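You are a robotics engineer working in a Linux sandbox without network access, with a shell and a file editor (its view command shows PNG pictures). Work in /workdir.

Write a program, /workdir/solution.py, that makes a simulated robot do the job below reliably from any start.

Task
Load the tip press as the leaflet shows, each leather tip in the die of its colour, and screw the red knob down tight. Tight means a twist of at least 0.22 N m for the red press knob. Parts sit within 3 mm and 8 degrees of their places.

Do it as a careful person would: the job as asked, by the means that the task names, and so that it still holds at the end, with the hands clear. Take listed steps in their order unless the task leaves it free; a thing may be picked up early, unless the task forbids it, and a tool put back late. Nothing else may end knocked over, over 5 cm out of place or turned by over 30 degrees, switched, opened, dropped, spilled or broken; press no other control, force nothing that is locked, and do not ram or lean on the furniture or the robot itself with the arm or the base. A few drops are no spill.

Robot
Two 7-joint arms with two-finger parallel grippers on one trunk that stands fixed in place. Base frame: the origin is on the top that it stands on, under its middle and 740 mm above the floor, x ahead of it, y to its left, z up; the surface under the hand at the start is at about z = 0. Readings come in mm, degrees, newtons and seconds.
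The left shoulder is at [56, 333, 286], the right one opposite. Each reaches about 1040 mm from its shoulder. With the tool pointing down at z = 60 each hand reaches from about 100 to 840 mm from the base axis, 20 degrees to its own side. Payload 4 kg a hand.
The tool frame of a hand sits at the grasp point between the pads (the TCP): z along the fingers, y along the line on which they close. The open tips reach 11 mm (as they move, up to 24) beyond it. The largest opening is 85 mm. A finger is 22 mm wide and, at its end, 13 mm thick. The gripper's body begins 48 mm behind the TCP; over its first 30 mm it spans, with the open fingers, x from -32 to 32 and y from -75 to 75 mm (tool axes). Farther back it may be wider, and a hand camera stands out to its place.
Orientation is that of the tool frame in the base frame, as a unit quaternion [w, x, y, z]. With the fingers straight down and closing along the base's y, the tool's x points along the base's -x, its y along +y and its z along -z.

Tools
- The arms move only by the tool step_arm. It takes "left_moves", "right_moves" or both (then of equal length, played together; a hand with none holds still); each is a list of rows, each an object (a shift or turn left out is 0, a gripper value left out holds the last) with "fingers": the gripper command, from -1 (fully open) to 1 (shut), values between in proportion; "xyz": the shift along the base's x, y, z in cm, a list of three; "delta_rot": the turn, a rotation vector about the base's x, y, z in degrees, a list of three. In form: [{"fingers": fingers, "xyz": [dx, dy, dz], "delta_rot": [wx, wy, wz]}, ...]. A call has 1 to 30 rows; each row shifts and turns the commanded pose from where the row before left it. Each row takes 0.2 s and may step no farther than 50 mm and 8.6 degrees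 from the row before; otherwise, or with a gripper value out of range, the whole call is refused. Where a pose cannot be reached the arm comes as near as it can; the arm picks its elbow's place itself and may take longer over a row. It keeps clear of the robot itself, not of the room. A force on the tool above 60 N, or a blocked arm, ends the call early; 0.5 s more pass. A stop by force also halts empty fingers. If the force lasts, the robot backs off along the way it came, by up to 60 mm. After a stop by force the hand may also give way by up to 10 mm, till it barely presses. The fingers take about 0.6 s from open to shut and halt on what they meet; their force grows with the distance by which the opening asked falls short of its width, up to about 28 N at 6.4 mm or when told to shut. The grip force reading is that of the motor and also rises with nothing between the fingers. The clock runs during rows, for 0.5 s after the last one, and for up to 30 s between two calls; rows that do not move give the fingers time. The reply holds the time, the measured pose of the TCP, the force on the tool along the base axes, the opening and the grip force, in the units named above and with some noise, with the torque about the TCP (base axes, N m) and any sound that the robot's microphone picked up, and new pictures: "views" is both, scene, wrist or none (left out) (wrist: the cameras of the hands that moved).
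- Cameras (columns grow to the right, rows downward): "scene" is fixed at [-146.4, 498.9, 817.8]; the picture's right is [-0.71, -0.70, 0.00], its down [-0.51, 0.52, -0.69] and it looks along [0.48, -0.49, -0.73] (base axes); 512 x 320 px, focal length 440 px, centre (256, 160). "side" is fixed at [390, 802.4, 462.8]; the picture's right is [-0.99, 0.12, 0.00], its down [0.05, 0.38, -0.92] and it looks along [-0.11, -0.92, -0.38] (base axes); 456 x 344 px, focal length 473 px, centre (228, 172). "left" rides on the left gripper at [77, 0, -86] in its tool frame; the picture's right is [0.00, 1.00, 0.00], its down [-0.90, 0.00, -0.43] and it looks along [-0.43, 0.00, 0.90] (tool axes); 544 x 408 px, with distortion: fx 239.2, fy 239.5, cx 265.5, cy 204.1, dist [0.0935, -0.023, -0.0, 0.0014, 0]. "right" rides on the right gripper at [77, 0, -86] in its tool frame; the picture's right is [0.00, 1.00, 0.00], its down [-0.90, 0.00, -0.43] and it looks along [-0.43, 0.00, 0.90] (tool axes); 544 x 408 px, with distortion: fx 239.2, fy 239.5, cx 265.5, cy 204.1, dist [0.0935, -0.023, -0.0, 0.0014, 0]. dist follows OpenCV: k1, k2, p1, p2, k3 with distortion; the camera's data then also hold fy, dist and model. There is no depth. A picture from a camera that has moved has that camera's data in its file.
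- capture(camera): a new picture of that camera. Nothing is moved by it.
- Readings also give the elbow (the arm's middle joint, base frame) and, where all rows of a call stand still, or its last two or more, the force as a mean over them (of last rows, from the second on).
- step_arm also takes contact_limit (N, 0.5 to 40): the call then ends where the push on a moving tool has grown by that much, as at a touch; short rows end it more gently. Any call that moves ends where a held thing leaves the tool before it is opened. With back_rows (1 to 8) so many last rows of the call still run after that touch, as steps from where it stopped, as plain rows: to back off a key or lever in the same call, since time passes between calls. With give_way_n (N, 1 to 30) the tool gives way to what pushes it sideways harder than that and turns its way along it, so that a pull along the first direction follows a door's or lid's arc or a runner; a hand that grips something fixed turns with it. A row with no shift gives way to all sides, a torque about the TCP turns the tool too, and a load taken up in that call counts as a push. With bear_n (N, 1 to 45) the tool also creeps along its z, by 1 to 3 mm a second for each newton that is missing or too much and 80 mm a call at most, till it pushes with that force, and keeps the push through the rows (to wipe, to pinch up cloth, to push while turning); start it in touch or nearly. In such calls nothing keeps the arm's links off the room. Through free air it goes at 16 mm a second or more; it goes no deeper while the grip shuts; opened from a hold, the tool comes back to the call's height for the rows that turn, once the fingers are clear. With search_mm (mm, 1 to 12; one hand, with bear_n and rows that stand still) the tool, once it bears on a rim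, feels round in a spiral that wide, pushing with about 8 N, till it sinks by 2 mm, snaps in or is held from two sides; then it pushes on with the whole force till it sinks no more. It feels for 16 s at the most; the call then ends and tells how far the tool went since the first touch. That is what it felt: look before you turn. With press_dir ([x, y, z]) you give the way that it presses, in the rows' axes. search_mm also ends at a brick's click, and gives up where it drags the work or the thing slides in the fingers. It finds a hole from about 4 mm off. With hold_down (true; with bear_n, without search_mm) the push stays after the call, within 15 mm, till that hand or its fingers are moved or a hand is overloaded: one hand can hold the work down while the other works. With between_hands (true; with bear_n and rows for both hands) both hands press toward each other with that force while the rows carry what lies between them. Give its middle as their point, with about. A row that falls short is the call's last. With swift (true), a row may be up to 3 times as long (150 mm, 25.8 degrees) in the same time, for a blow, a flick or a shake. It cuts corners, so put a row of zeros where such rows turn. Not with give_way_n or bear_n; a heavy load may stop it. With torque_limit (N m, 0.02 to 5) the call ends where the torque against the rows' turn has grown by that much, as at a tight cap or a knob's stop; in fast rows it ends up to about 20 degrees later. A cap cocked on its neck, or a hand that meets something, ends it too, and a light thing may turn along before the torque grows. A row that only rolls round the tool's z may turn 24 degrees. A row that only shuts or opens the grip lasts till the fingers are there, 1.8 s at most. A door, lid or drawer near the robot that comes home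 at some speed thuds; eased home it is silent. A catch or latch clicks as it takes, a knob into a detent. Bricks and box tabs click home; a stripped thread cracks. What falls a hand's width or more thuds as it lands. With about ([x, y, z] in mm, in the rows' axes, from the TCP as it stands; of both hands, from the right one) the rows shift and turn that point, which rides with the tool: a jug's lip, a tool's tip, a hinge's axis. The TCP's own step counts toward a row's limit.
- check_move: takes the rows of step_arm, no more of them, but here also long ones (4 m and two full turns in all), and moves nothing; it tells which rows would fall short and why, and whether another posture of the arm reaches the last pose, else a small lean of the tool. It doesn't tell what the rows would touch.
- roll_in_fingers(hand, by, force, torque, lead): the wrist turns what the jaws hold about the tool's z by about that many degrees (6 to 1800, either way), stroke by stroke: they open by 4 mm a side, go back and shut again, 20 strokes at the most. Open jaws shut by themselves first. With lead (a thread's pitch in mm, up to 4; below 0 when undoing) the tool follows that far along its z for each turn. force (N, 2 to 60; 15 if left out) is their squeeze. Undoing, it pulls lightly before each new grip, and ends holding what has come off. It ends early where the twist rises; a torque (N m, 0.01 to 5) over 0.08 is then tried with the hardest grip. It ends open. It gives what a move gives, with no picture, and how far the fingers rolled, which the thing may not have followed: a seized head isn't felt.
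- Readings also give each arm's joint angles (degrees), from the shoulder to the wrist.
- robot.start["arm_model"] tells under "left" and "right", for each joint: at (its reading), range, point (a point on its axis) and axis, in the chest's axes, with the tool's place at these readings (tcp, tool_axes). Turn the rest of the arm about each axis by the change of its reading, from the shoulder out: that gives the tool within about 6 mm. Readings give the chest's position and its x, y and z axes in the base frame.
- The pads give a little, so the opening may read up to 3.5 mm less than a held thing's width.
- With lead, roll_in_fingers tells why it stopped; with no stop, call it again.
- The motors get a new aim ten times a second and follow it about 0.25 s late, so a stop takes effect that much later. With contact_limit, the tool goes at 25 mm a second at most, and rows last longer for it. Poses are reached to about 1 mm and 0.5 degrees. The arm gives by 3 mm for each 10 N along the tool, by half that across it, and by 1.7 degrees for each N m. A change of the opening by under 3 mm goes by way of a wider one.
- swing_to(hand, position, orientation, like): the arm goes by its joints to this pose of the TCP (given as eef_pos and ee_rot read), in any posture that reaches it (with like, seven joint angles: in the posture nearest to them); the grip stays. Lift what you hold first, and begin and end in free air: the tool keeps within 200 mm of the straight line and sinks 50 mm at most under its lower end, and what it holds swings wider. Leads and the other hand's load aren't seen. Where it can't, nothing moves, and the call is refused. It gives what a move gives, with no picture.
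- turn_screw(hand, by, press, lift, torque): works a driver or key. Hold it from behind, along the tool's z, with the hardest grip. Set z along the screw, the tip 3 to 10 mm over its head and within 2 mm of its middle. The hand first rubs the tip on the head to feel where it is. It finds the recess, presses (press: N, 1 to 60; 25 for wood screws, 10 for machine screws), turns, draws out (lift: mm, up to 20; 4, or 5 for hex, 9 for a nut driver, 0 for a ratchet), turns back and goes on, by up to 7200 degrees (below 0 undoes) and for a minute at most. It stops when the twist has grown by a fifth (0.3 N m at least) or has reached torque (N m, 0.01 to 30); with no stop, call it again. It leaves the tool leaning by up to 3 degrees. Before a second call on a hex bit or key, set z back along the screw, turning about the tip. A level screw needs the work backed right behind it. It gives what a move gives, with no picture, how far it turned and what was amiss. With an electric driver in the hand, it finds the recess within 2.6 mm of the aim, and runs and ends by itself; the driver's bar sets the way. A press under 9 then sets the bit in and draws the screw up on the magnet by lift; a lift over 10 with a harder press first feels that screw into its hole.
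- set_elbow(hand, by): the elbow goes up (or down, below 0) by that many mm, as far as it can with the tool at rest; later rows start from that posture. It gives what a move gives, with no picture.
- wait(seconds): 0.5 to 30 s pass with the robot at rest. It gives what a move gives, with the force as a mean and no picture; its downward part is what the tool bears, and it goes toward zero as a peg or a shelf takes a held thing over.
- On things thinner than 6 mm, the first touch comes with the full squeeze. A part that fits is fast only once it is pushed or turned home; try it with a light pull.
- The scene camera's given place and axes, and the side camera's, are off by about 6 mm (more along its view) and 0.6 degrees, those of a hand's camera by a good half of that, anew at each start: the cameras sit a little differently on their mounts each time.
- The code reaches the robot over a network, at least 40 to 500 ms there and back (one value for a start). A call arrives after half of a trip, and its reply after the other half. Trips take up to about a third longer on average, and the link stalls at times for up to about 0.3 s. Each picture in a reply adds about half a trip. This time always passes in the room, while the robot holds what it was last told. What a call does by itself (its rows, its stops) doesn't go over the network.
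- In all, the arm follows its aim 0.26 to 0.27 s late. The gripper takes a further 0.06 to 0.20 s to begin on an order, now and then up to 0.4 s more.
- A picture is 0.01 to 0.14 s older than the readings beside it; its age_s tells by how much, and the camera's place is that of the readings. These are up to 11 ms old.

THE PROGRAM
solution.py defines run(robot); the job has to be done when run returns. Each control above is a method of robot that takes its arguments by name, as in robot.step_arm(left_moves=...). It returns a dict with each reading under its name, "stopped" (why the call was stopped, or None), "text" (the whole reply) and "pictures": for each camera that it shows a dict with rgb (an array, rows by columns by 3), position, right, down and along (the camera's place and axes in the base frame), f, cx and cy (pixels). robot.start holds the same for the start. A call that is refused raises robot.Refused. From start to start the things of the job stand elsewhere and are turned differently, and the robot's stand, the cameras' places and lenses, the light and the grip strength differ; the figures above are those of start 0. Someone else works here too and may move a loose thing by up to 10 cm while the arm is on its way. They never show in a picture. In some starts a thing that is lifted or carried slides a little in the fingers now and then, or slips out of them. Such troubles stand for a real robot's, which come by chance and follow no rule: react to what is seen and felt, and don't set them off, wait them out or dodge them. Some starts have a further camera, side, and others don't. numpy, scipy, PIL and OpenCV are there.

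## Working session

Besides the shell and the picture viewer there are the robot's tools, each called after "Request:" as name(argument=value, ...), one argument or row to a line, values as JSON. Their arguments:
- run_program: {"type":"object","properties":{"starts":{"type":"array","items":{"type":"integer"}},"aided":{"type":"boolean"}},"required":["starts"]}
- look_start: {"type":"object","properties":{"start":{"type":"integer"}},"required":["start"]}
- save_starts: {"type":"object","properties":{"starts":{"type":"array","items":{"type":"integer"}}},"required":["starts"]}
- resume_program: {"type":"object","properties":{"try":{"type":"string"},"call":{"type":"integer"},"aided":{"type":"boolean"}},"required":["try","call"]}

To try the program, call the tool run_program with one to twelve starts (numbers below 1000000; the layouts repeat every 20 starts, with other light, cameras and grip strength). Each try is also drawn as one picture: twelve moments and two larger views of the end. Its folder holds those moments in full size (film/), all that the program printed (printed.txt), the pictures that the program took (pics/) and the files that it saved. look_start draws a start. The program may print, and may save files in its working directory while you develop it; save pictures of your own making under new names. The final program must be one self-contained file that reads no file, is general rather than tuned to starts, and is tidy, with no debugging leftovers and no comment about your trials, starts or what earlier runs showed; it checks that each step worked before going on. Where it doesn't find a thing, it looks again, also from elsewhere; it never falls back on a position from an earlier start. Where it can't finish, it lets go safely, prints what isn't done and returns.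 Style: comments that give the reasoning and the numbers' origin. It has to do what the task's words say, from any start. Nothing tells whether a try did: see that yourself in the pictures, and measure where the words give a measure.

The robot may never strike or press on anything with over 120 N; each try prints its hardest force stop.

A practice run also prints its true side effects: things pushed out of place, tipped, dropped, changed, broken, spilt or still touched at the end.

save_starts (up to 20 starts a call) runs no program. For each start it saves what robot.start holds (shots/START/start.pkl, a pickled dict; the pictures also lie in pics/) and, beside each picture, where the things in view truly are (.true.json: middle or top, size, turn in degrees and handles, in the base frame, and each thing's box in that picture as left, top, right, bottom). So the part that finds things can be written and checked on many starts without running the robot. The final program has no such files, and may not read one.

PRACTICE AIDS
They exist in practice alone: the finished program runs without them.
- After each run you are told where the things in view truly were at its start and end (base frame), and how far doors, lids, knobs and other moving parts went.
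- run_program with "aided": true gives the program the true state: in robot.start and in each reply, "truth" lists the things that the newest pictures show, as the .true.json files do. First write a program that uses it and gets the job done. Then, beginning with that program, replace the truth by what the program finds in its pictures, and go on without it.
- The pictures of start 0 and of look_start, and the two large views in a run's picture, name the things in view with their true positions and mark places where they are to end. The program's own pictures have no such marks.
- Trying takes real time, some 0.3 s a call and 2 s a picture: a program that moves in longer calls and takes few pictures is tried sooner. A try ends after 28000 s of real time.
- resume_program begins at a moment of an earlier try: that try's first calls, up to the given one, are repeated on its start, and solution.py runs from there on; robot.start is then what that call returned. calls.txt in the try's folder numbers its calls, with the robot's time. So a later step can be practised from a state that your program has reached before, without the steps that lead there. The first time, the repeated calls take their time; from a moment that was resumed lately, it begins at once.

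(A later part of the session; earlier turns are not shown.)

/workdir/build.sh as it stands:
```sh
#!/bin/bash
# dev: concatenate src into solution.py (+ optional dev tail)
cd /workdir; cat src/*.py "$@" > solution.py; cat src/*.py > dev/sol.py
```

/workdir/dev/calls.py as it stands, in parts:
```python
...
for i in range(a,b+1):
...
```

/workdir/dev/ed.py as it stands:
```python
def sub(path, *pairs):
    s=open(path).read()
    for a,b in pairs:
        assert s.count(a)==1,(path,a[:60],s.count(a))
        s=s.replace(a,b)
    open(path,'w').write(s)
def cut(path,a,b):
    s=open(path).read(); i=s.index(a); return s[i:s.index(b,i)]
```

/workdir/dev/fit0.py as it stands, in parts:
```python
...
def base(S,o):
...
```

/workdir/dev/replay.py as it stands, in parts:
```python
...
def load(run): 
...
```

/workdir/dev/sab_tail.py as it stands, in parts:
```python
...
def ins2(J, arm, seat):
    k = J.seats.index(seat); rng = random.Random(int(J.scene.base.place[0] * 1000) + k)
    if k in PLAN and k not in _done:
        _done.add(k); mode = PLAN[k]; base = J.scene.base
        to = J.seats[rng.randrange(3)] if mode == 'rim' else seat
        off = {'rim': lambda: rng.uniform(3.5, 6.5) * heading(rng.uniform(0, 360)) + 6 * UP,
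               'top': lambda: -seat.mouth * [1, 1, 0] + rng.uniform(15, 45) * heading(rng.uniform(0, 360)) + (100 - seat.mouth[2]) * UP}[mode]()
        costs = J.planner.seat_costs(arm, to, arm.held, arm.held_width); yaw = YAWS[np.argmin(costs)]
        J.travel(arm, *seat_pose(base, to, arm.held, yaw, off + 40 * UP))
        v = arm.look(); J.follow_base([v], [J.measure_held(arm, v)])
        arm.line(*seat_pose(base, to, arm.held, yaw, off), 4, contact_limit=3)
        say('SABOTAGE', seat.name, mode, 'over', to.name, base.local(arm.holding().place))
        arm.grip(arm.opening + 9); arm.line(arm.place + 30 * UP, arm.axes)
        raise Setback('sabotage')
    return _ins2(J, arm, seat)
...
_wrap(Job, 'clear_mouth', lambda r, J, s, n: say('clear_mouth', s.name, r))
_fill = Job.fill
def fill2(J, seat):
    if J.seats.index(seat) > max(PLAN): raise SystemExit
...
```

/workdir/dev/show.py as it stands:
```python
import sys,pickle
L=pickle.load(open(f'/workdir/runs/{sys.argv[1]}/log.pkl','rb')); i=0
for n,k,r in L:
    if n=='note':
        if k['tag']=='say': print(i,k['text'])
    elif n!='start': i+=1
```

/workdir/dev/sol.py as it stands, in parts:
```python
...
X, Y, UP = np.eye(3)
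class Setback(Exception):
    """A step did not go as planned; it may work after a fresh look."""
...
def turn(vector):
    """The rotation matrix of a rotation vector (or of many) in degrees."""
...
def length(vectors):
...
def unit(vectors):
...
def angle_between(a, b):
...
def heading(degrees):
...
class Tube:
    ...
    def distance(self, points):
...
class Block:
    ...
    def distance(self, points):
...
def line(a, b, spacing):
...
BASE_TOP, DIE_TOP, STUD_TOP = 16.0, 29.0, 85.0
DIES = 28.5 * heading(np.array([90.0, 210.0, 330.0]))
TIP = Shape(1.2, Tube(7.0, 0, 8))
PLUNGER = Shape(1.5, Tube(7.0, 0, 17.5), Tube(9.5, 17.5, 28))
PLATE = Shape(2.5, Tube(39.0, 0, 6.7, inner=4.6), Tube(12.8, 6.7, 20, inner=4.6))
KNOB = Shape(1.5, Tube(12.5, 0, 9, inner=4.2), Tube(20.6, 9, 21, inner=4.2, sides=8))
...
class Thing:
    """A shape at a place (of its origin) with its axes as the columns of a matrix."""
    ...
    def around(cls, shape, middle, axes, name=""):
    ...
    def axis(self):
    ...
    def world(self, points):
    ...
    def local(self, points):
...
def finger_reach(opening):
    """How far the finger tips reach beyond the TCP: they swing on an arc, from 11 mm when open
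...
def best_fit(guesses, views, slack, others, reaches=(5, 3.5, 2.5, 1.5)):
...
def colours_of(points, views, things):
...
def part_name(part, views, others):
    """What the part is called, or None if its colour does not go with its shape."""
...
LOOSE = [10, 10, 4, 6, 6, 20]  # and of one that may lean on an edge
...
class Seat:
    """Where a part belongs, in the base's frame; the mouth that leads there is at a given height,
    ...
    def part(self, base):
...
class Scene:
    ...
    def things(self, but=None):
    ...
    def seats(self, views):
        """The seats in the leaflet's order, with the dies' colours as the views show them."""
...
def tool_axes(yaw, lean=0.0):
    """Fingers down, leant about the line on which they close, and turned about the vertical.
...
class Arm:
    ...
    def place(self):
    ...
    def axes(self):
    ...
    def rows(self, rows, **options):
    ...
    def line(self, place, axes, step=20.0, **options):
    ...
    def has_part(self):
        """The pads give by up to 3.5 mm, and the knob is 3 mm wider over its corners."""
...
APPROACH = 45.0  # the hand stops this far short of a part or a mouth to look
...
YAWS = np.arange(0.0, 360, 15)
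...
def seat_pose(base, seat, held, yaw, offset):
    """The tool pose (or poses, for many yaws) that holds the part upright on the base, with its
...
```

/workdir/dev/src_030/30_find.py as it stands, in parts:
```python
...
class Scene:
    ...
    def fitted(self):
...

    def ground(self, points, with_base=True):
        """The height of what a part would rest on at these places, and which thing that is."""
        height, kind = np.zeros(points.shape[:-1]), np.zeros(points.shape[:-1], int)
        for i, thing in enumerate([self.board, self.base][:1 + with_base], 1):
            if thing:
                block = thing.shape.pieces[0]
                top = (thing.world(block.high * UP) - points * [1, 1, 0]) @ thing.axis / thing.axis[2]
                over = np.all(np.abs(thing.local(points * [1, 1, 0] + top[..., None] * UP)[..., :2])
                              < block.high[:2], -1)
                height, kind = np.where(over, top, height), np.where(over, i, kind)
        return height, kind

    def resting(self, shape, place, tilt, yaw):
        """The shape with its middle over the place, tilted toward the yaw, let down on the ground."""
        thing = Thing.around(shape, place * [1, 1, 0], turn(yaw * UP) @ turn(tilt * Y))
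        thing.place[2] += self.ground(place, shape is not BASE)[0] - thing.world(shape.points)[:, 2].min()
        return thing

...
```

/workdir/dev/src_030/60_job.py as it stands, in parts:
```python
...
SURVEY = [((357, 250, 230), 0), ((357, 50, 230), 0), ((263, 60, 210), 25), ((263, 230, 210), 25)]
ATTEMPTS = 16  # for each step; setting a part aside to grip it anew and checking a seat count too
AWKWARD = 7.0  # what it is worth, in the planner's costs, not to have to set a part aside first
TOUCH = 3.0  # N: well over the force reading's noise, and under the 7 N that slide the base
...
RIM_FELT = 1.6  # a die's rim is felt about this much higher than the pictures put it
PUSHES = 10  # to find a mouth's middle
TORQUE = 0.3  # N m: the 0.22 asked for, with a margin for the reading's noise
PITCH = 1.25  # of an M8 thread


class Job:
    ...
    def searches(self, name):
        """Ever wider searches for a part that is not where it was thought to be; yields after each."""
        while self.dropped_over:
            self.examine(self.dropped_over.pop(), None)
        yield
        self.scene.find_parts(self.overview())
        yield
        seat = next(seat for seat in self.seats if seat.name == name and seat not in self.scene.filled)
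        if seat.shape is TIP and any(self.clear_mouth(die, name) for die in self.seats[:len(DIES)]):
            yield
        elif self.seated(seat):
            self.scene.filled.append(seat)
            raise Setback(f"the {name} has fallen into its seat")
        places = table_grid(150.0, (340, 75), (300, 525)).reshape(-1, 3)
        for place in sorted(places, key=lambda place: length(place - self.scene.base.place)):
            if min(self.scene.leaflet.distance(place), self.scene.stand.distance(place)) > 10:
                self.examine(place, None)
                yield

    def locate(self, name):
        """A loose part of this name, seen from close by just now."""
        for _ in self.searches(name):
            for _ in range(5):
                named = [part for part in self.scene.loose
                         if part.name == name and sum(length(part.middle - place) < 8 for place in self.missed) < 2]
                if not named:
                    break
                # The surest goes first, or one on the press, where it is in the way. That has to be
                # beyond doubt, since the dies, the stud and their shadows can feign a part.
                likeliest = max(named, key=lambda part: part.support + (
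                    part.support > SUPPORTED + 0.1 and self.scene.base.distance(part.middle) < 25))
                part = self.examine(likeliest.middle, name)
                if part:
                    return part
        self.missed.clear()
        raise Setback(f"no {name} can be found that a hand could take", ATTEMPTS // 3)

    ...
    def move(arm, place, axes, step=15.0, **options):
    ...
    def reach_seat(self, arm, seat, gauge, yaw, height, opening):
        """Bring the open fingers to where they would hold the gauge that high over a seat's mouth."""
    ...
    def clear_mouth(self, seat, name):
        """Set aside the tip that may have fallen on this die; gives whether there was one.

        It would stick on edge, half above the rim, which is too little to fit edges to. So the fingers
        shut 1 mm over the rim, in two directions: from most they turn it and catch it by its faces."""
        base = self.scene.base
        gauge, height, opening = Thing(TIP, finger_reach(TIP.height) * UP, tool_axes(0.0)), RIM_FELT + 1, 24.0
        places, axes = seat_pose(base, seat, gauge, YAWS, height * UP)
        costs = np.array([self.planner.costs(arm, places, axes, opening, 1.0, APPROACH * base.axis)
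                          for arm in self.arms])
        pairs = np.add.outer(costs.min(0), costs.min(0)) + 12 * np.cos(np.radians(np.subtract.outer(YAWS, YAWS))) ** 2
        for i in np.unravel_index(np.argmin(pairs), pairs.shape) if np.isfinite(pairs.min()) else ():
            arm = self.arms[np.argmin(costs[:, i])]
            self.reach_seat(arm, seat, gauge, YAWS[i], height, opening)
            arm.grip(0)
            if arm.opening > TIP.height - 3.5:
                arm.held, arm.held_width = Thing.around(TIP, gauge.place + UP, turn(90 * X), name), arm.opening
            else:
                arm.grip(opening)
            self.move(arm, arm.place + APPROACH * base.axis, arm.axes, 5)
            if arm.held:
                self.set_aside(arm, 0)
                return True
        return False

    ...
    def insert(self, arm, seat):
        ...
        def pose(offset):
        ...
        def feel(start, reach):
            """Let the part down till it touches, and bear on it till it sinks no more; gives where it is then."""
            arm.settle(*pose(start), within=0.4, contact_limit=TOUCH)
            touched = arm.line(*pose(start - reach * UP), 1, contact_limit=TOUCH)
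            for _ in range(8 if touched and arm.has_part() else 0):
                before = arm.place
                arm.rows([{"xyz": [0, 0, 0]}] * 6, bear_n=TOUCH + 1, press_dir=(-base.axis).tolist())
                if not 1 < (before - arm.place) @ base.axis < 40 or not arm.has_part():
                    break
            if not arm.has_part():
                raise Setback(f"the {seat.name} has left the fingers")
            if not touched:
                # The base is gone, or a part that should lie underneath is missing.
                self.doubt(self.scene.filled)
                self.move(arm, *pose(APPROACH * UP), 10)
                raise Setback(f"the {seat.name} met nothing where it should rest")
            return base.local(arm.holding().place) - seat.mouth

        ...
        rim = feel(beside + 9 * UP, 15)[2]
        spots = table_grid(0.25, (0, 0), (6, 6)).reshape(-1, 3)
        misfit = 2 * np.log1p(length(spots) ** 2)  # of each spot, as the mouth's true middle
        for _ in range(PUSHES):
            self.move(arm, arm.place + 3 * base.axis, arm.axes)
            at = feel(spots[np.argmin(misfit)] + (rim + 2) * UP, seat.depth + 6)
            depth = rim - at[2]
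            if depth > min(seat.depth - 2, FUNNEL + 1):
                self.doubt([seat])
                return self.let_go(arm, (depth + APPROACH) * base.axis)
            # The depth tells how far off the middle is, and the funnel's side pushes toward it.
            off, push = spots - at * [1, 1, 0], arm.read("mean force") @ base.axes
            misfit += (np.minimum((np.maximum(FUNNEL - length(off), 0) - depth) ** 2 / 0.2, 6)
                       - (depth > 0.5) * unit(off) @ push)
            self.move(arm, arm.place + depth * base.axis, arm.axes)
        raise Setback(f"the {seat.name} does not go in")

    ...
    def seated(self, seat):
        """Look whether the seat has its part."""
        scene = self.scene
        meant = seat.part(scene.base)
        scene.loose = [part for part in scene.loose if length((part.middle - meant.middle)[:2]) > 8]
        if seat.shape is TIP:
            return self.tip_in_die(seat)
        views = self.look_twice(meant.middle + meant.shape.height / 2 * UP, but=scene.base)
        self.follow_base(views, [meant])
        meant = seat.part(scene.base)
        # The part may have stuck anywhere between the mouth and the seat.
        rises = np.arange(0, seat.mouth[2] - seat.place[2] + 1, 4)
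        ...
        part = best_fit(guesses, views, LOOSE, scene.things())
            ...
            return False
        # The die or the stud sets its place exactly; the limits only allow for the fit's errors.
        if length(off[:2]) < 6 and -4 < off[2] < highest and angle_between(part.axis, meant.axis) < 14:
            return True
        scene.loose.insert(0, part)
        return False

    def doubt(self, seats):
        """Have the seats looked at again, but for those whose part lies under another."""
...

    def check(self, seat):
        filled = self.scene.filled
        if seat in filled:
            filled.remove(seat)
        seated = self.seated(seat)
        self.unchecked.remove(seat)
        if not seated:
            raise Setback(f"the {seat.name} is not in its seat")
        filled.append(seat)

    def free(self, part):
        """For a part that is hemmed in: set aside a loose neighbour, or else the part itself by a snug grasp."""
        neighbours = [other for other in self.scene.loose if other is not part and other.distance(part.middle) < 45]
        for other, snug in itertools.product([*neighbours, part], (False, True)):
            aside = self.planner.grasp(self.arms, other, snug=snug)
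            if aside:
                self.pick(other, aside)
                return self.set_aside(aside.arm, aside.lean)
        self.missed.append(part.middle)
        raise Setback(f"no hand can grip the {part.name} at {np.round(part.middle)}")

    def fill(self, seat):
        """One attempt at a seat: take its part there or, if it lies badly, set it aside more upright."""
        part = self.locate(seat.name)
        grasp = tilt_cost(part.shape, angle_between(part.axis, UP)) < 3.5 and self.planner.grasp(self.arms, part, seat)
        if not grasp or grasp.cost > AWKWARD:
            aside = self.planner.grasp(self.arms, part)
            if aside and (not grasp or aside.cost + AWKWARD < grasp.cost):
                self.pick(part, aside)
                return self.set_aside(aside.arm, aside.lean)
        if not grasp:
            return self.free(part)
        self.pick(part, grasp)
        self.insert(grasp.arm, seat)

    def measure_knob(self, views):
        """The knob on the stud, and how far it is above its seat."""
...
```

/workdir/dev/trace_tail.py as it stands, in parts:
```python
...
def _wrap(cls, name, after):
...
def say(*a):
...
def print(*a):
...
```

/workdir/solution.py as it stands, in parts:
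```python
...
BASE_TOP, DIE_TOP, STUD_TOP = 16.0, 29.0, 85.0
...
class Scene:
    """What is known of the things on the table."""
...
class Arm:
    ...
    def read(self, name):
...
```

View /workdir/pics/b.png

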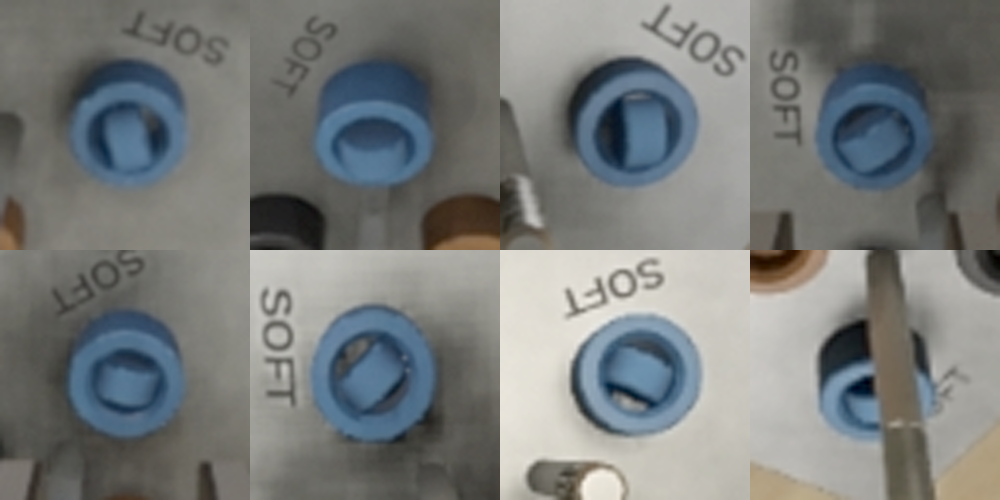

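View /workdir/pics/a.png

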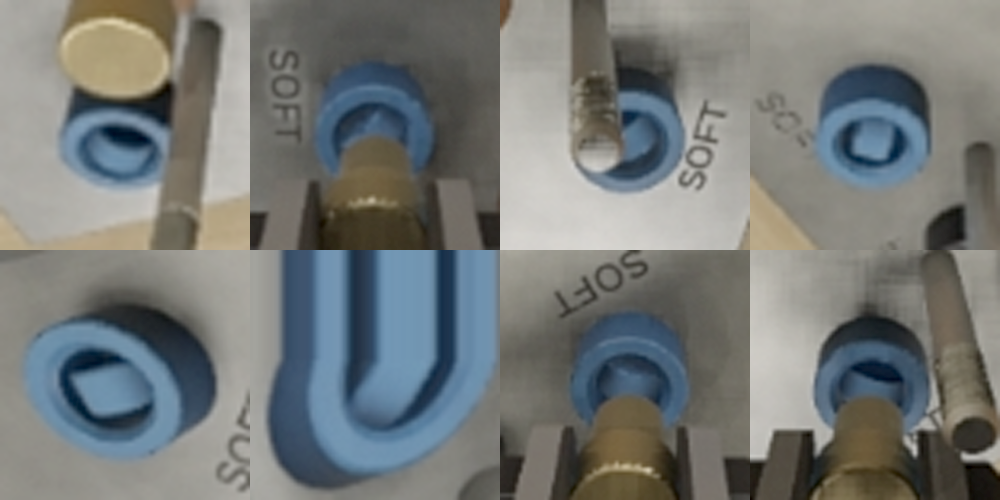

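```bash
cd /workdir/dev && cat replay.py | head -30; cat > t40.py <<'E'
"""where natural slips happened, relative to the base"""
import pickle,glob,numpy as np,os
for f in sorted(glob.glob('../runs/0[23]*/log.pkl')):
    if os.path.basename(os.path.dirname(f))<'023': continue
    L=pickle.load(open(f,'rb')); side=None; out=[]; base=None
    for n,k,r in L:
        if n=='note':
            if k['tag']=='survey': base=[t for t in k['things'] if t[0]=='base'][0][1]
            if k['tag']=='say':
                t=k['text']
                if t.startswith('located'): name=t.split('[')[0][8:]
                if t.startswith('picked'): side=t.split()[1]; n_calls=0
                if t.startswith(('seated','set aside','SAB','!!')): side=None
        elif side and side+'_gripper_width' in r:
            n_calls+=1
            if r[side+'_gripper_width']<3:
                p=np.array(r[side+'_eef_pos']); out.append(f"{name.split()[-1]} c{n_calls} r{np.hypot(*(p-base)[:2]):.0f} z{p[2]:.0f}"); side=None
    if out: print(f.split('/')[2][:3],f.split('start')[1][:-8],'; '.join(out))
E
python3 t40.py
```

```text
"""Replay a logged try offline: Robot gives back the recorded replies in order."""
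import pickle,cv2,numpy as np
class End(BaseException): pass
def unpack(r):
    r=dict(r)
    if r.get('pictures'): r['pictures']={k:{**p,'rgb':cv2.imdecode(p['rgb'],1)} for k,p in r['pictures'].items()}
    return r
def load(run): 
    import glob
    return pickle.load(open(glob.glob(f'/workdir/runs/{run}/log.pkl')[0],'rb'))
class Robot:
    class Refused(Exception): pass
    def __init__(s,run):
        s.log=[e for e in load(run) if e[0]!='note']; s.start=unpack(s.log[0][2]); s.i=1
    def __getattr__(s,name):
        def call(**k):
            if s.i>=len(s.log): raise End('log ends')
            n,kk,r=s.log[s.i]
            if n!=name: raise End(f'diverged at {s.i}: {name} vs logged {n}')
            s.i+=1
            if 'refused' in r: raise s.Refused(r['refused'])
            return unpack(r)
        return call
023 5 tip c1 r186 z86
024 16 tip c1 r132 z83
024 8 knob c1 r87 z155
025 109 tip c1 r160 z85
026 121 tip c1 r252 z170
026 122 tip c1 r196 z82; tip c1 r28 z111; plate c1 r117 z150
026 128 plunger c1 r135 z167
026 131 tip c1 r107 z117; plate c1 r220 z90
026 139 tip c1 r30 z111
027 133 plunger c1 r274 z175
027 134 tip c1 r28 z110
027 138 plate c1 r172 z85
027 142 plunger c1 r159 z170; plunger c1 r248 z118
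027 146 tip c1 r28 z158
028 160 tip c1 r120 z100; tip c3 r174 z45
031 181 plunger c1 r41 z179; plunger c1 r88 z115; plunger c1 r133 z94
031 189 tip c3 r37 z79; plunger c1 r161 z113
```

```bash
cd /workdir/dev && cat > t41.py <<'E'
"""rerun the plunger seat check of logged runs"""
from data6 import *
import glob,os
for run in sys.argv[1:]:
    L=replay.load(run); S,V=load(run); i=0; filled=[]; seats=None
    for n,k,r in L:
        if n!='note': i+=1; continue
        if k['tag']=='seated':
            S.base.place,S.base.axes=k['base'][1],k['base'][2]
            if seats is None: seats=S.seats([v for v in V if v.i<75][-10:])
            seat=seats[k['seat']]
            if seat in filled: filled.remove(seat)
            S.filled=filled; S.loose=[]
            if seat.shape is PLUNGER:
                views=[v for v in V if v.i<i][-2:]; meant=seat.part(S.base)
                g=[Thing(PLUNGER,meant.place+rise*meant.axis,meant.axes) for rise in (0,4)]
                p=best_fit(g,views,LOOSE,S.things()); off=meant.local(p.place)
                top=colours_of(p.world(np.vstack([r*heading(np.arange(0,360,20.))+28*UP for r in(3,6)])),views,S.things())
                side=colours_of(p.world(np.vstack([5*heading(np.arange(0,360,20.))+z*UP for z in(14,19,24)])),views,S.things())
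                print(run[-3:],i,k['seat'],'TF'[not k['result']],f'sup {p.support:.2f} ev {p.evidence:.0f}',off,f'{angle_between(p.axis,meant.axis):.0f}',part_name(p,views,S.things()),'%.2f %.2f'%tuple(np.median(top,0)[1:]),'%.2f %.2f'%tuple(np.median(side,0)[1:]))
            if k['result']: filled.append(seat)
E
python3 t41.py 031_start189 031_start181 031_start183 031_start193
```

```text
189 348 3 F sup 0.38 ev 11 [-0.9  0.   1.4] 9 plunger -0.01 -0.03 0.09 0.07
189 357 4 T sup 0.53 ev 41 [-3.6  0.1  0. ] 5 None -0.18 -0.19 -0.38 -0.32
189 371 5 F sup 0.28 ev -11 [ 0.6 -1.1  3.4] 7 None 0.02 0.05 0.01 0.01
189 453 3 T sup 0.83 ev 114 [1.  0.  0.3] 0 plunger 0.09 0.27 0.10 0.29
189 530 5 T sup 0.83 ev 101 [ 0.6 -0.   0.3] 2 plunger 0.12 0.37 0.12 0.35
189 575 3 T sup 0.77 ev 90 [ 0.3 -0.3  0.7] 1 plunger 0.09 0.27 0.10 0.30
189 583 4 F sup 0.46 ev 24 [-1.8  0.7 -5.1] 6 None -0.20 -0.19 -0.38 -0.32
189 590 5 F sup 0.43 ev 19 [ 0.3  0.  -3.7] 6 None -0.00 -0.03 0.00 -0.03
181 255 3 F sup 0.41 ev 17 [ 1.1  1.2 -1.8] 10 plunger 0.15 0.17 0.33 0.39
181 262 4 F sup 0.34 ev 1 [ 0.2 -0.9 -1.4] 2 None -0.01 0.01 -0.34 -0.25
181 269 5 F sup 0.31 ev -5 [ 0.4  1.4 -1.8] 7 None 0.00 0.05 0.01 0.04
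181 354 3 T sup 0.81 ev 105 [-0.6 -1.3 -0.6] 3 plunger 0.08 0.23 0.12 0.36
181 398 3 T sup 0.80 ev 85 [-0.8  0.5  0.8] 3 plunger 0.10 0.36 0.11 0.35
181 404 4 F sup 0.37 ev 9 [-0.   0.4 -2.9] 4 None -0.07 -0.04 -0.34 -0.27
181 411 5 F sup 0.39 ev 13 [-0.8 -2.5  7.7] 11 None 0.00 0.01 0.00 0.01
181 531 4 T sup 0.83 ev 89 [ 0.3 -0.6  0.3] 1 plunger 0.10 0.36 0.10 0.34
181 571 3 T sup 0.80 ev 85 [-0.7 -0.3  0.5] 2 plunger 0.10 0.36 0.10 0.36
181 578 4 T sup 0.84 ev 91 [-0.2  0.6  0.4] 0 plunger 0.11 0.37 0.10 0.35
181 585 5 F sup 0.53 ev 29 [-4.1  5.1 -4.7] 1 None 0.02 0.05 0.02 0.04
181 688 5 F sup 0.38 ev 8 [ 0.2  0.5 -4.3] 8 None 0.01 0.01 0.02 0.00
181 902 5 F sup 0.47 ev 35 [ 0.1 -1.7  4.4] 10 None 0.01 -0.01 0.01 -0.00
183 269 3 F sup 0.38 ev 12 [-0.3  0.2  1.9] 6 plunger 0.05 0.09 0.31 0.32
183 283 4 F sup 0.36 ev 7 [ 1.7 -3.  -1.1] 7 None -0.21 -0.19 -0.36 -0.31
183 296 5 F sup 0.43 ev 26 [ 1.5 -4.9  5.3] 3 None 0.01 0.05 0.01 0.03
183 355 3 T sup 0.81 ev 106 [-0.5 -0.1 -0.1] 1 plunger 0.10 0.31 0.11 0.33
183 398 4 T sup 0.85 ev 119 [ 0.6 -0.4 -0.1] 1 plunger 0.09 0.30 0.08 0.27
183 436 3 T sup 0.72 ev 77 [0.9 0.6 0.7] 1 plunger 0.06 0.19 0.08 0.27
183 449 4 T sup 0.77 ev 87 [-0.8 -0.5  0.1] 1 plunger 0.10 0.31 0.10 0.31
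183 462 5 F sup 0.38 ev 9 [ 0.7 -0.  -0.9] 7 None 0.01 0.00 0.02 0.00
183 525 5 T sup 0.82 ev 94 [ 2.  -0.3  0.6] 3 plunger 0.07 0.22 0.11 0.34
183 562 3 F sup 0.39 ev 13 [-1.1  0.8 -1. ] 1 plunger 0.01 0.03 0.31 0.31
183 570 4 T sup 0.80 ev 88 [ 1.7 -0.4  0.8] 3 plunger 0.08 0.27 0.08 0.26
183 577 5 T sup 0.81 ev 85 [ 0.9 -0.1  1.5] 2 plunger 0.08 0.27 0.11 0.32
183 700 3 T sup 0.76 ev 71 [ 1.  -0.5  0.5] 3 plunger 0.10 0.30 0.11 0.30
193 256 3 F sup 0.32 ev -3 [-0.7  0.2 -3. ] 5 plunger 0.00 -0.02 0.33 0.31
193 269 4 F sup 0.34 ev 1 [ 1.5 -0.9  4.7] 5 None 0.02 0.05 -0.13 -0.13
193 276 5 F sup 0.28 ev -14 [-0.6 -1.2  3.2] 4 None 0.01 0.04 0.02 0.02
193 364 3 T sup 0.83 ev 115 [-0.8  0.9  0.4] 2 plunger 0.08 0.27 0.10 0.30
193 416 4 T sup 0.85 ev 131 [-1.6  1.2  0.5] 3 plunger 0.06 0.20 0.09 0.25
193 451 3 T sup 0.82 ev 131 [-0.3  0.6  0.3] 1 plunger 0.08 0.27 0.09 0.26
193 458 4 T sup 0.79 ev 95 [-0.9  1.5  0.7] 1 plunger 0.07 0.24 0.07 0.24
193 464 5 F sup 0.30 ev -9 [ 0.2 -0.9  2.9] 8 None 0.00 0.01 0.01 0.00
193 529 5 T sup 0.84 ev 94 [-0.7 -1.   0.2] 1 plunger 0.10 0.30 0.11 0.34
193 567 3 T sup 0.76 ev 102 [-0.4  0.7  0.4] 2 plunger 0.08 0.27 0.11 0.32
193 573 4 T sup 0.80 ev 98 [-0.   1.  -0.1] 1 plunger 0.07 0.25 0.07 0.25
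193 579 5 F sup 0.40 ev 12 [-0.1  0.8 -1.4] 6 None -0.00 -0.01 0.01 -0.01
193 708 5 T sup 0.82 ev 82 [-0.3  1.  -0. ] 3 plunger 0.12 0.36 0.12 0.35
```

```bash
cd /workdir/dev && python3 show.py 031_start181 | cut -c1-130 | grep -v "base shift\|held shift\|feel" | tail -22; python3 t35.py 031_start181 232 -65 34 45 560 760 && cp ../pics/a.png ../pics/b.png; python3 show.py 031_start183 | cut -c1-130 | grep -v "base shift\|held shift\|feel" | tail -9;  python3 t35.py 031_start183 280 5 80 55 790 900; python3 -c "
import cv2,numpy as np
cv2.imwrite('../pics/a.png',np.vstack([cv2.imread('../pics/b.png'),cv2.imread('../pics/a.png')]))"
```

```text
557 !! Setback: sabotage.
570 seated plunger True t 1143.9
577 seated plunger True t 1153.5
584 seated plunger False t 1166.0
584 !! Setback: the plunger is not in its seat.
597 located plunger [232.5 -66.7  32.5] tilt 82 0.81
609 !! Setback: the fingers shut to 0.0 mm, not on a plunger.
618 located plunger [232.9 -66.7  32.5] tilt 82 0.79
618 !! Setback: no hand can grip the plunger at [233. -67.  32.].
625 located plunger [232.7 -66.5  32.4] tilt 82 0.82
625 !! Setback: no hand can grip the plunger at [233. -67.  32.].
636 located plunger [282.1 -41.9  41. ] tilt 1 0.5
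647 !! Setback: the fingers shut to 0.0 mm, not on a plunger.
687 seated plunger False t 1408.7
848 !! Setback: no plunger can be found that a hand could take.
858 located plunger [231.9 -66.2  32.6] tilt 82 0.71
858 !! Setback: no hand can grip the plunger at [232. -66.  33.].
864 located plunger [231.5 -65.7  32.6] tilt 82 0.75
864 !! Setback: no hand can grip the plunger at [231. -66.  33.].
901 seated plunger False t 1975.0
1061 !! Setback: no plunger can be found that a hand could take.
1065 !! Not done: plunger, plate, knob still to be put in, and the knob is not tight.
[(602, [410.0, -14.0, 112.0]), (633, [429.0, -34.0, 204.0]), (640, [349.0, -0.0, 199.0]), (690, [292.0, 7.0, 196.0]), (693, [119.0, -136.0, 167.0]), (699, [428.0, 82.0, 131.0]), (702, [291.0, -143.0, 197.0]), (705, [202.0, -32.0, 131.0])]
788 seated knob False t 1848.7
788 !! Setback: the knob is not in its seat.
839 seated knob False t 1997.5
1022 !! Setback: no knob can be found that a hand could take.
1060 seated knob False t 2628.1
1243 !! Setback: no knob can be found that a hand could take.
1282 seated knob False t 3244.2
1468 !! Setback: no knob can be found that a hand could take.
1471 !! Not done: knob still to be put in, and the knob is not tight.
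[(796, [321.0, 195.0, 234.0]), (799, [403.0, 51.0, 166.0]), (809, [280.0, 44.0, 323.0]), (812, [232.0, 56.0, 324.0]), (826, [276.0, -41.0, 324.0]), (829, [227.0, -55.0, 327.0]), (836, [165.0, -89.0, 349.0]), (839, [113.0, 119.0, 318.0])]
```

View /workdir/pics/a.png

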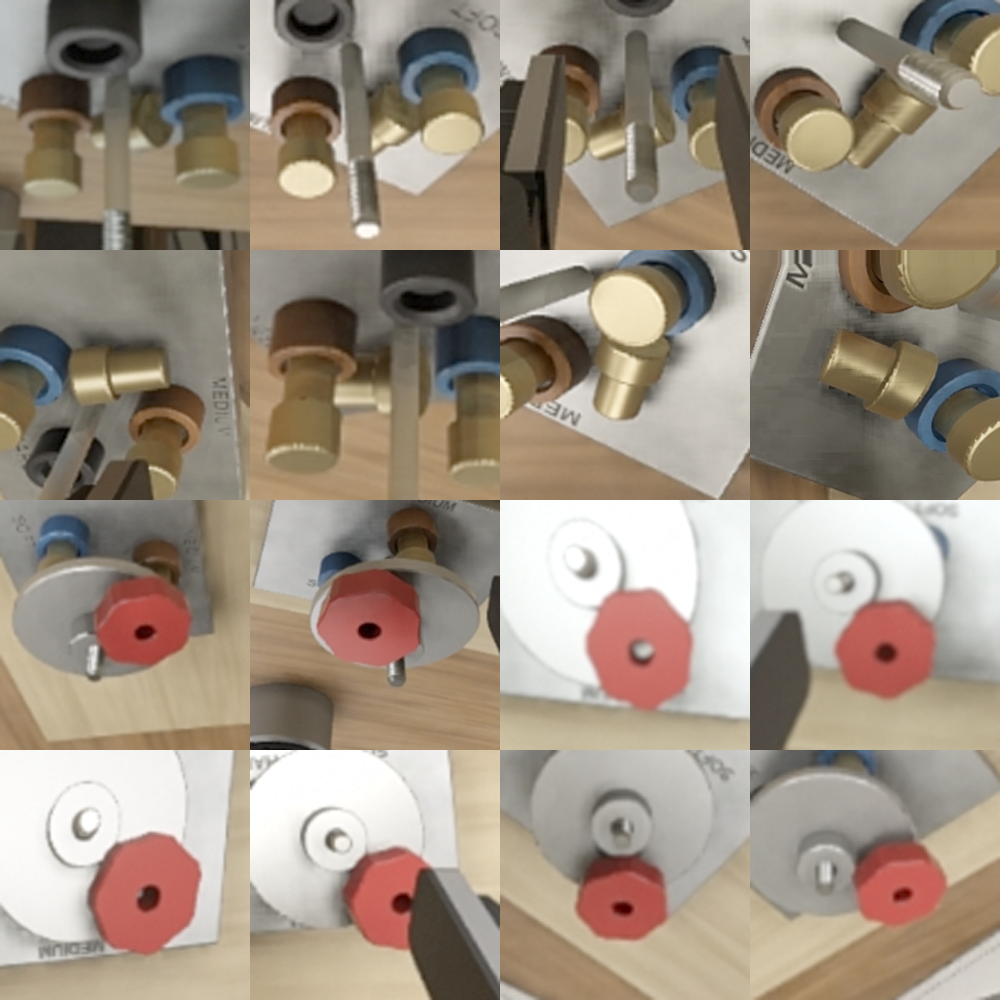

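```bash
cd /workdir/dev && cat > t42.py <<'E'
"""support of the seat checks in logged runs, by shape and result"""
from data6 import *
import glob,os,collections
R=collections.defaultdict(list)
for f in sorted(glob.glob('../runs/0[23]*/log.pkl')):
    run=f.split('/')[2]
    if run<'026': continue
    L=replay.load(run); S,V=load(run); i=0; filled=[]; seats=None
    for n,k,r in L:
        if n!='note': i+=1; continue
        if k['tag']=='seated':
            S.base.place,S.base.axes=k['base'][1],k['base'][2]
            if seats is None:
                hs=BASE_TOP+np.cumsum([0,8,28,20]); seats=[Seat('t',TIP,d+hs[0]*UP,29,4) for d in DIES]+[Seat('p',PLUNGER,d+hs[1]*UP,29,6) for d in DIES]+[Seat('plate',PLATE,hs[2]*UP,85,85-hs[2]),Seat('knob',KNOB,hs[3]*UP,85,6.5)]
            seat=seats[k['seat']]
            if seat in filled: filled.remove(seat)
            S.filled=filled; S.loose=[]
            if seat.shape is not TIP:
                views=[v for v in V if v.i<i][-2:]; meant=seat.part(S.base)
                g=[Thing(seat.shape,meant.place+rise*meant.axis,meant.axes@turn(sp*UP)) for rise in np.arange(0,seat.mouth[2]-seat.place[2]+1,4) for sp in((0,15,30) if seat.shape is KNOB else (0,))]
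                p=best_fit(g,views,LOOSE,S.things()); R[seat.name,bool(k['result'])].append(round(p.support,2))
            if k['result']: filled.append(seat)
for k,v in R.items(): v=sorted(v); print(k,len(v),[float(x) for x in v[:6]],[float(x) for x in v[-5:]])
E
timeout 560 python3 t42.py
```

```text
('p', True) 99 [0.53, 0.67, 0.71, 0.72, 0.75, 0.76] [0.87, 0.89, 0.9, 0.9, 0.9]
('plate', True) 27 [0.56, 0.6, 0.62, 0.63, 0.65, 0.65] [0.76, 0.78, 0.78, 0.8, 0.81]
('knob', True) 24 [0.68, 0.68, 0.69, 0.7, 0.7, 0.7] [0.75, 0.75, 0.76, 0.76, 0.77]
('p', False) 22 [0.28, 0.28, 0.3, 0.31, 0.32, 0.34] [0.43, 0.43, 0.46, 0.47, 0.53]
('plate', False) 3 [0.28, 0.29, 0.3] [0.28, 0.29, 0.3]
('knob', False) 5 [0.28, 0.37, 0.4, 0.4, 0.41] [0.28, 0.37, 0.4, 0.4, 0.41]
```

```bash
cd /workdir && PYTHONPATH=dev python3 - <<'E'
from ed import *
F='src/30_find.py'; J='src/60_job.py'
sub(F,(cut(F,'    def ground(self','    def resting'),'''    def ground(self, points, with_press=True):
        """The height of what a part would rest on at these places, and which thing that is."""
        height, kind = np.zeros(points.shape[:-1]), np.zeros(points.shape[:-1], int)
        press = [self.base, *(part for part in self.fitted() if part.shape is PLATE)] if with_press else []
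        for i, thing in enumerate([self.board, *press], 1):
            if thing:
                slab = thing.shape.pieces[0]
                top = (thing.world(slab.high * UP) - points * [1, 1, 0]) @ thing.axis / thing.axis[2]
                over = slab.distance(thing.local(points * [1, 1, 0] + (top[..., None] - 0.1) * UP)) < 0
                height, kind = np.where(over, top, height), np.where(over, i, kind)
        return height, kind

'''))
sub(J,
("ATTEMPTS = 16 ","ATTEMPTS = 24 "),
("PITCH = 1.25  # of an M8 thread\n","PITCH = 1.25  # of an M8 thread\n"
 "FINGER_ENDS = Thing(TIP, finger_reach(0) * UP, tool_axes(0.0))  # a gauge that ends level with the shut fingers\n"),
("""                named = [part for part in self.scene.loose
                         if part.name == name and sum(length(part.middle - place) < 8 for place in self.missed) < 2]
""","""                named = [part for part in self.scene.loose if part.name == name and self.misses(part) < 2]
"""),
('''    def locate(self, name):''','''    def misses(self, part):
        return sum(length(part.middle - place) < 8 for place in self.missed)

    def locate(self, name):'''),
("""        gauge, height, opening = Thing(TIP, finger_reach(TIP.height) * UP, tool_axes(0.0)), RIM_FELT + 1, 24.0
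        places, axes = seat_pose(base, seat, gauge, YAWS, height * UP)
""","""        height, opening = RIM_FELT + 1, 24.0
        places, axes = seat_pose(base, seat, FINGER_ENDS, YAWS, height * UP)
"""),
("self.reach_seat(arm, seat, gauge, YAWS[i], height, opening)","self.reach_seat(arm, seat, FINGER_ENDS, YAWS[i], height, opening)"),
("Thing.around(TIP, gauge.place + UP, turn(90 * X), name), arm.opening","Thing.around(TIP, FINGER_ENDS.place + UP, turn(90 * X), name), arm.opening"),
("""            touched = arm.line(*pose(start - reach * UP), 1, contact_limit=TOUCH)
""","""            # Empty fingers must not go down: they would press a tip that has just fallen into the die on edge.
            touched = arm.has_part() and arm.line(*pose(start - reach * UP), 1, contact_limit=TOUCH)
"""),
("""                self.doubt([seat])
                return self.let_go""","""                self.scene.filled.append(seat)
                self.doubt([seat])
                return self.let_go"""),
("""        # The die or the stud sets its place exactly; the limits only allow for the fit's errors.
        if length(off[:2]) < 6 and -4 < off[2] < highest and angle_between(part.axis, meant.axis) < 14:
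            return True
""","""        # The die or the stud sets its place exactly; the limits only allow for the fit's errors.
        in_place = length(off[:2]) < 6 and -4 < off[2] < highest and angle_between(part.axis, meant.axis) < 14
        # An empty die's rings bear out up to 0.53 of a plunger's edges, a plunger in it 0.67 or more.
        if in_place and (seat.shape is not PLUNGER or part.support > 0.6):
            return True
"""),
(cut(J,'    def check(self, seat):','    def free(self'),'''    def check(self, seat):
        filled = self.scene.filled
        expected = seat in filled
        if expected:
            filled.remove(seat)
        seated = self.seated(seat)
        self.unchecked.remove(seat)
        if seated:
            filled.append(seat)
        elif expected:
            raise Setback(f"the {seat.name} is not in its seat")

    def rake(self, part):
        """Draw a part out from between the dies, by the friction of the shut fingers on its top."""
        base = self.scene.base
        self.scene.loose.remove(part)
        self.missed.append(part.middle)
        self.dropped_over.append(part.middle)
        points, out = base.local(part.world(part.shape.points)), unit(base.local(part.middle) * [1, 1, 0])
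        top = max(points[points[:, 2] > points[:, 2].max() - 1], key=out.dot)
        # The dies leave the fingers more room farther out; 8 mm beyond the top, 3 mm of them are still on it.
        options = []
        for arm, beyond in itertools.product(self.arms, (-4, 0, 4, 8)):
            spot = Seat(part.name, part.shape, top + beyond * out, top[2], 0)
            costs = sum(self.planner.costs(arm, *seat_pose(base, spot, FINGER_ENDS, YAWS, drawn * out),
                                           0, 1.0, APPROACH * base.axis) for drawn in (0, RAKE))
            options.append((costs.min() + beyond / 6, arm, spot, YAWS[np.argmin(costs)]))
        cost, arm, spot, yaw = min(options, key=lambda option: option[0])
        if not np.isfinite(cost):
            raise Setback(f"no finger can get at the {part.name} between the dies")
        self.reach_seat(arm, spot, FINGER_ENDS, yaw, RIM_FELT + 1, 0)
        shifts = [np.zeros(3)] * 8 + [base.axes @ out * RAKE / 16] * 16
        arm.rows([{"xyz": (shift / 10).tolist()} for shift in shifts], bear_n=TOUCH, press_dir=(-base.axis).tolist())
        self.move(arm, arm.place + APPROACH * base.axis, arm.axes, 10)

'''),
("""        part = self.locate(seat.name)
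        grasp =""","""        part = self.locate(seat.name)
        from_dies = length((self.scene.base.local(part.middle) - DIES)[:, :2])
        if self.misses(part) and 12 < from_dies.min() < 30:
            return self.rake(part)
        grasp ="""),
("PUSHES = 10 ","RAKE = 24.0  # so far out of the gap between two dies, a part is free and still on the base\nPUSHES = 10 "),
)
E
./build.sh; awk 'length>120 {print FILENAME":"FNR": "$0}' src/*.py; grep -n "with_base" src/*.py dev/*.py | grep -v "^dev/sol\|good"; grep -n "filled" src/60_job.py | cut -c1-150
```

```text
143:        seat = next(seat for seat in self.seats if seat.name == name and seat not in self.scene.filled)
147:            self.scene.filled.append(seat)
306:                self.doubt(self.scene.filled)
328:                self.scene.filled.append(seat)
386:        filled = self.scene.filled
387:        expected = seat in filled
389:            filled.remove(seat)
393:            filled.append(seat)
456:            self.scene.filled.remove(seat)
507:                                and (seat in self.scene.filled or seat.name == arm.held.name)])
521:            seat = next((seat for seat in self.seats if seat not in self.scene.filled), None)
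535:                elif self.seats and len(self.scene.filled) == len(self.seats):
554:        missing = [seat.name for seat in self.seats if seat not in self.scene.filled] if self.seats else ["all parts"]
```

```bash
cd /workdir && PYTHONPATH=dev python3 - <<'E'
from ed import *
J='src/60_job.py'
sub(J,
("RAKE = 24.0  # so far out of the gap between two dies, a part is free and still on the base\n",""),
("""        points, out = base.local(part.world(part.shape.points)), unit(base.local(part.middle) * [1, 1, 0])
        top = max(points[points[:, 2] > points[:, 2].max() - 1], key=out.dot)
""","""        points, at = base.local(part.world(part.shape.points)), base.local(part.middle) * [1, 1, 0]
        way = 48 * unit(at) - at  # 48 mm from the stud it is clear of the dies and still on the base
        top = max(points[points[:, 2] > points[:, 2].max() - 1], key=way.dot)
"""),
("top + beyond * out, top[2], 0)","top + beyond * unit(way), top[2], 0)"),
("""YAWS, drawn * out),
                                           0, 1.0, APPROACH * base.axis) for drawn in (0, RAKE))""","""YAWS, share * way),
                                           0, 1.0, APPROACH * base.axis) for share in (0, 1))"""),
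("""        shifts = [np.zeros(3)] * 8 + [base.axes @ out * RAKE / 16] * 16
        arm.rows([{"xyz": (shift / 10).tolist()} for shift in shifts], bear_n=TOUCH, press_dir=(-base.axis).tolist())
""","""        rows = [{"xyz": [0, 0, 0]}] * 8 + [{"xyz": (base.axes @ way / 10 / 20).tolist()}] * 20
        arm.rows(rows, bear_n=TOUCH, press_dir=(-base.axis).tolist())
"""),
("""        from_dies = length((self.scene.base.local(part.middle) - DIES)[:, :2])
        if self.misses(part) and 12 < from_dies.min() < 30:
            return self.rake(part)
""","""        at = self.scene.base.local(part.middle)
        between_dies = length(at[:2]) < 38 and at[2] < DIE_TOP + 5 and length((at - DIES)[:, :2]).min() > 12
        if between_dies and self.misses(part):
            return self.rake(part)
"""))
sub('dev/sab_tail.py',("'top': lambda:","""'gap': lambda: -seat.mouth * [1, 1, 0] + rng.uniform(13, 24) * heading(30 + 120 * rng.randrange(3) + rng.uniform(-8, 8)) + (6 if seat.shape is TIP else 45) * UP,
               'plate': lambda: rng.uniform(8, 30) * heading(rng.uniform(0, 360)) + 12 * UP,
               'top': lambda:"""),
("_fill = Job.fill\n","_wrap(Job, 'rake', lambda r, J, p: say('raked', p.name, J.scene.base.local(p.middle)))\n_fill = Job.fill\n"),
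("        raise Setback('sabotage')","        raise Setback('sabotage')"))
E
cat > dev/preset_tail.py <<'E'

# ---- dev: resume with the first PRESET seats filled; stop when STOP are
_seats = Scene.seats
def seats2(S, views):
    r = _seats(S, views); S.filled = r[:PRESET]; return r
Scene.seats = seats2
_wrap(Job, 'rake', lambda r, J, p: say('raked', p.name, J.scene.base.local(p.middle)))
_fill = Job.fill
def fill2(J, seat):
    if J.seats.index(seat) >= STOP: raise SystemExit
    return _fill(J, seat)
Job.fill = fill2
_run2 = run
def run(robot):
    try: _run2(robot)
    except SystemExit: print('stopped as asked')
E
echo "PRESET, STOP = 5, 6" > /tmp/pre.py; ./build.sh dev/log_tail.py dev/trace_tail.py /tmp/pre.py dev/preset_tail.py; python3 -c "import ast;ast.parse(open('solution.py').read())"; awk 'length>120 {print FILENAME":"FNR": "$0}' src/*.py
```

```text
(no output)
```

Request:
resume_program(
  try="031_start181",
  call=584,
  aided=true,
)

```text
start 181: the program ran to its end; ended at 1598 s after 224 calls; force stops 0; side effects: tp plunger1 on the floor; picture: runs/032_start181/film.png
truly, at the start (base frame, mm): tip press base middle [260.0, -54.0, 52.0], turned 57.0 degrees; blue leather tip middle [135.0, 166.0, 4.0], turned -154.0 degrees; brass plunger middle [397.0, -2.0, 23.0], turned 118.0 degrees; brown leather tip middle [315.0, 59.0, 13.0], turned 14.0 degrees; brass plunger middle [432.0, -146.0, 14.0], turned 178.0 degrees; black leather tip middle [431.0, -71.0, 4.0], turned -135.0 degrees; brass plunger middle [410.0, 209.0, 14.0], turned -124.0 degrees; pressure plate middle [421.0, -305.0, 10.0], turned 42.0 degrees; red press knob middle [237.0, -256.0, 20.0], turned -143.0 degrees; tip press leaflet middle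 [568.0, 43.0, 133.0], turned -88.0 degrees; tip press board middle [318.0, -60.0, 5.0], turned -90.0 degrees
truly, at the end (base frame, mm): tip press base middle [256.0, -87.0, 52.0], turned 60.0 degrees; blue leather tip middle [257.0, -115.0, 29.0], turned -50.0 degrees; brass plunger middle [327.0, 208.0, 9.0], turned -44.0 degrees; brown leather tip middle [233.0, -73.0, 29.0], turned -159.0 degrees; brass plunger middle [312.0, 521.0, -726.0], turned -8.0 degrees; black leather tip middle [281.0, -73.0, 29.0], turned 80.0 degrees; brass plunger middle [281.0, -73.0, 47.0], turned -6.0 degrees; pressure plate middle [421.0, -305.0, 10.0], turned 42.0 degrees; red press knob middle [237.0, -257.0, 20.0], turned -143.0 degrees; tip press board middle [318.0, -61.0, 5.0], turned -90.0 degrees; tip press leaflet middle [568.0, 43.0, 133.0], turned -88.0 degrees; cue butt leaflet middle [598.0, 853.0, 513.0], turned -90.0 degrees
Setback: the left hand did not get to [255.  74.  82.]: stopped in row 23 (left hand): the held thing left the tool; the commanded pose is now the measured one.
set aside plunger [270.4  90.4  23.2] lean 45.0 tilt 0
set aside plunger [330.4 209.7   9.5] lean 45.0 tilt 90
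stopped as asked
```

```bash
cd /workdir/dev && python3 show.py 032_start181 | cut -c1-150 | head -40; python3 calls.py 032_start181 1 12 | cut -c1-170
```

```text
75 survey base [256.3 -87.3  50.8] 0.66 ['plate', 'knob', 'plunger', 'plunger']
81 located plunger [200.3 -25.4   8.8] tilt 82 0.6
94 picked left held [-0.2  0.  25.2] lam 60 w 14.2 sup 0.79
95   held shift [ 0.7 -0.4  0. ] turn [-0.  0. -0.] 0.73
97 !! Setback: the left hand did not get to [255.  74.  82.]: stopped in row 23 (left hand): the held thing left the tool; the commanded pose is now t
116 located plunger [236.2 103.9  17.4] tilt 82 0.74
127 picked right held [-12.1   0.   36.6] lam 45 w 18.6 sup 0.6
128   held shift [-1.3  0.2  0. ] turn [ 0. -0.  0.] 0.58
134 set aside plunger [270.4  90.4  23.2] lean 45.0 tilt 0
141 located plunger [460.5 -61.    8.9] tilt 82 0.61
158 picked left held [-9.2  0.  20.7] lam 135 w 14.0 sup 0.69
159   held shift [0.2 0.1 0. ] turn [ 0.   0.1 -0. ] 0.66
165 set aside plunger [330.4 209.7   9.5] lean 45.0 tilt 90
183 located plunger [270.3  89.3  22.5] tilt 0 0.84
195 picked right held [ 0.4  0.  40.5] lam 0 w 18.7 sup 0.87
199   held shift [0.1 0.4 0. ] turn [-0.  -0.2 -0. ] 0.64
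199   base shift [ 0.2  0.1 -0.1] -0.05 0.77
201   held shift [-0.   0.5  0. ] turn [-0.  -0.2 -0. ] 0.79
201   base shift [-0.1  0.1 -0.1] -0.22 0.74
208   feel (tool xy) [8.9 2.5 1. ] F [-0.8 -0.3  3.1] 
215   feel (tool xy) [ 0.1  0.6 -5. ] F [-1.4 -2.   3.3] 
224   base shift [-0.1 -0.3 -0.1] 0.36 0.78
224 seated plunger True t 1598.4
1 l 3 rows [-40.    0.    0.2]  t 1138.6 pos [339.3 560.  340.5] F [-0.1  0.4  0.2] w 0.0 J [-38   7   2  93   0  80 130] 
2 r 4 rows [-40.    0.   56.1]  t 1139.3 pos [262.6 369.6 295.2] F [ 1.1  0.3 -0.2] w 85.3 J [ 100   44   11   75 -112  -51  134] 
3 l 3 rows [40.   0.1 -0.3]  t 1140.5 pos [381.  559.7 340.2] F [0.9 0.2 0.7] w 0.0 J [-35  12   1  87   0  81 126] 
4 swing_to {'hand': 'left', 'position': [380.0, 560.0, 340.0]} 1141.3 
5 r 25 rows [ 117.5 -929.8   44.8]  t 1146.1 pos [ 348.8 -307.8  327.6] F [0.7 0.  0.5] w 85.3 J [ 134  -68   28  117 -129 -118  175] 
6 swing_to {'hand': 'right', 'position': [380.0, -560.0, 340.0]} 1157.9 
7 check_move {'left_moves': [{'xyz': [0.0, 0.0, 0.0], 'delta_rot': [0.0, 0.0, 0.0]}, {'xyz': [0.0, 0.0, 0.0], 'delta_rot': [0.0, 0.0, 0.0]}, {'xyz': [0.721563699084436, -
8 l 24 rows [ -23.1 -309.8 -110. ]  t 1163.4 pos [357.3 250.9 229.5] F [-0.3  0.2  0.2] w 0.0 J [-10   7 -27 116   3  58 157] 
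9 l 1 rows [0 0 0] 85.0  t 1164.7 pos [357.3 251.  229.5] F [ 0.7 -0.1  0.6] w 84.8 J [-10   7 -27 116   3  58 157] 
10 capture {'camera': 'left'} None 
11 check_move {'left_moves': [{'xyz': [0.0, 0.0, 0.0], 'delta_rot': [0.0, 0.0, 0.0]}, {'xyz': [0.0, 0.0, 0.0], 'delta_rot': [0.0, 0.0, 0.0]}, {'xyz': [0.5638113406344984,
12 l 17 rows [  -0.3 -201.     0.5]  t 1168.9 pos [356.4  50.6 230.5] F [ 0.5 -0.2 -0.5] w 84.8 J [ 19  21 -32  99  12  64 119] 
```

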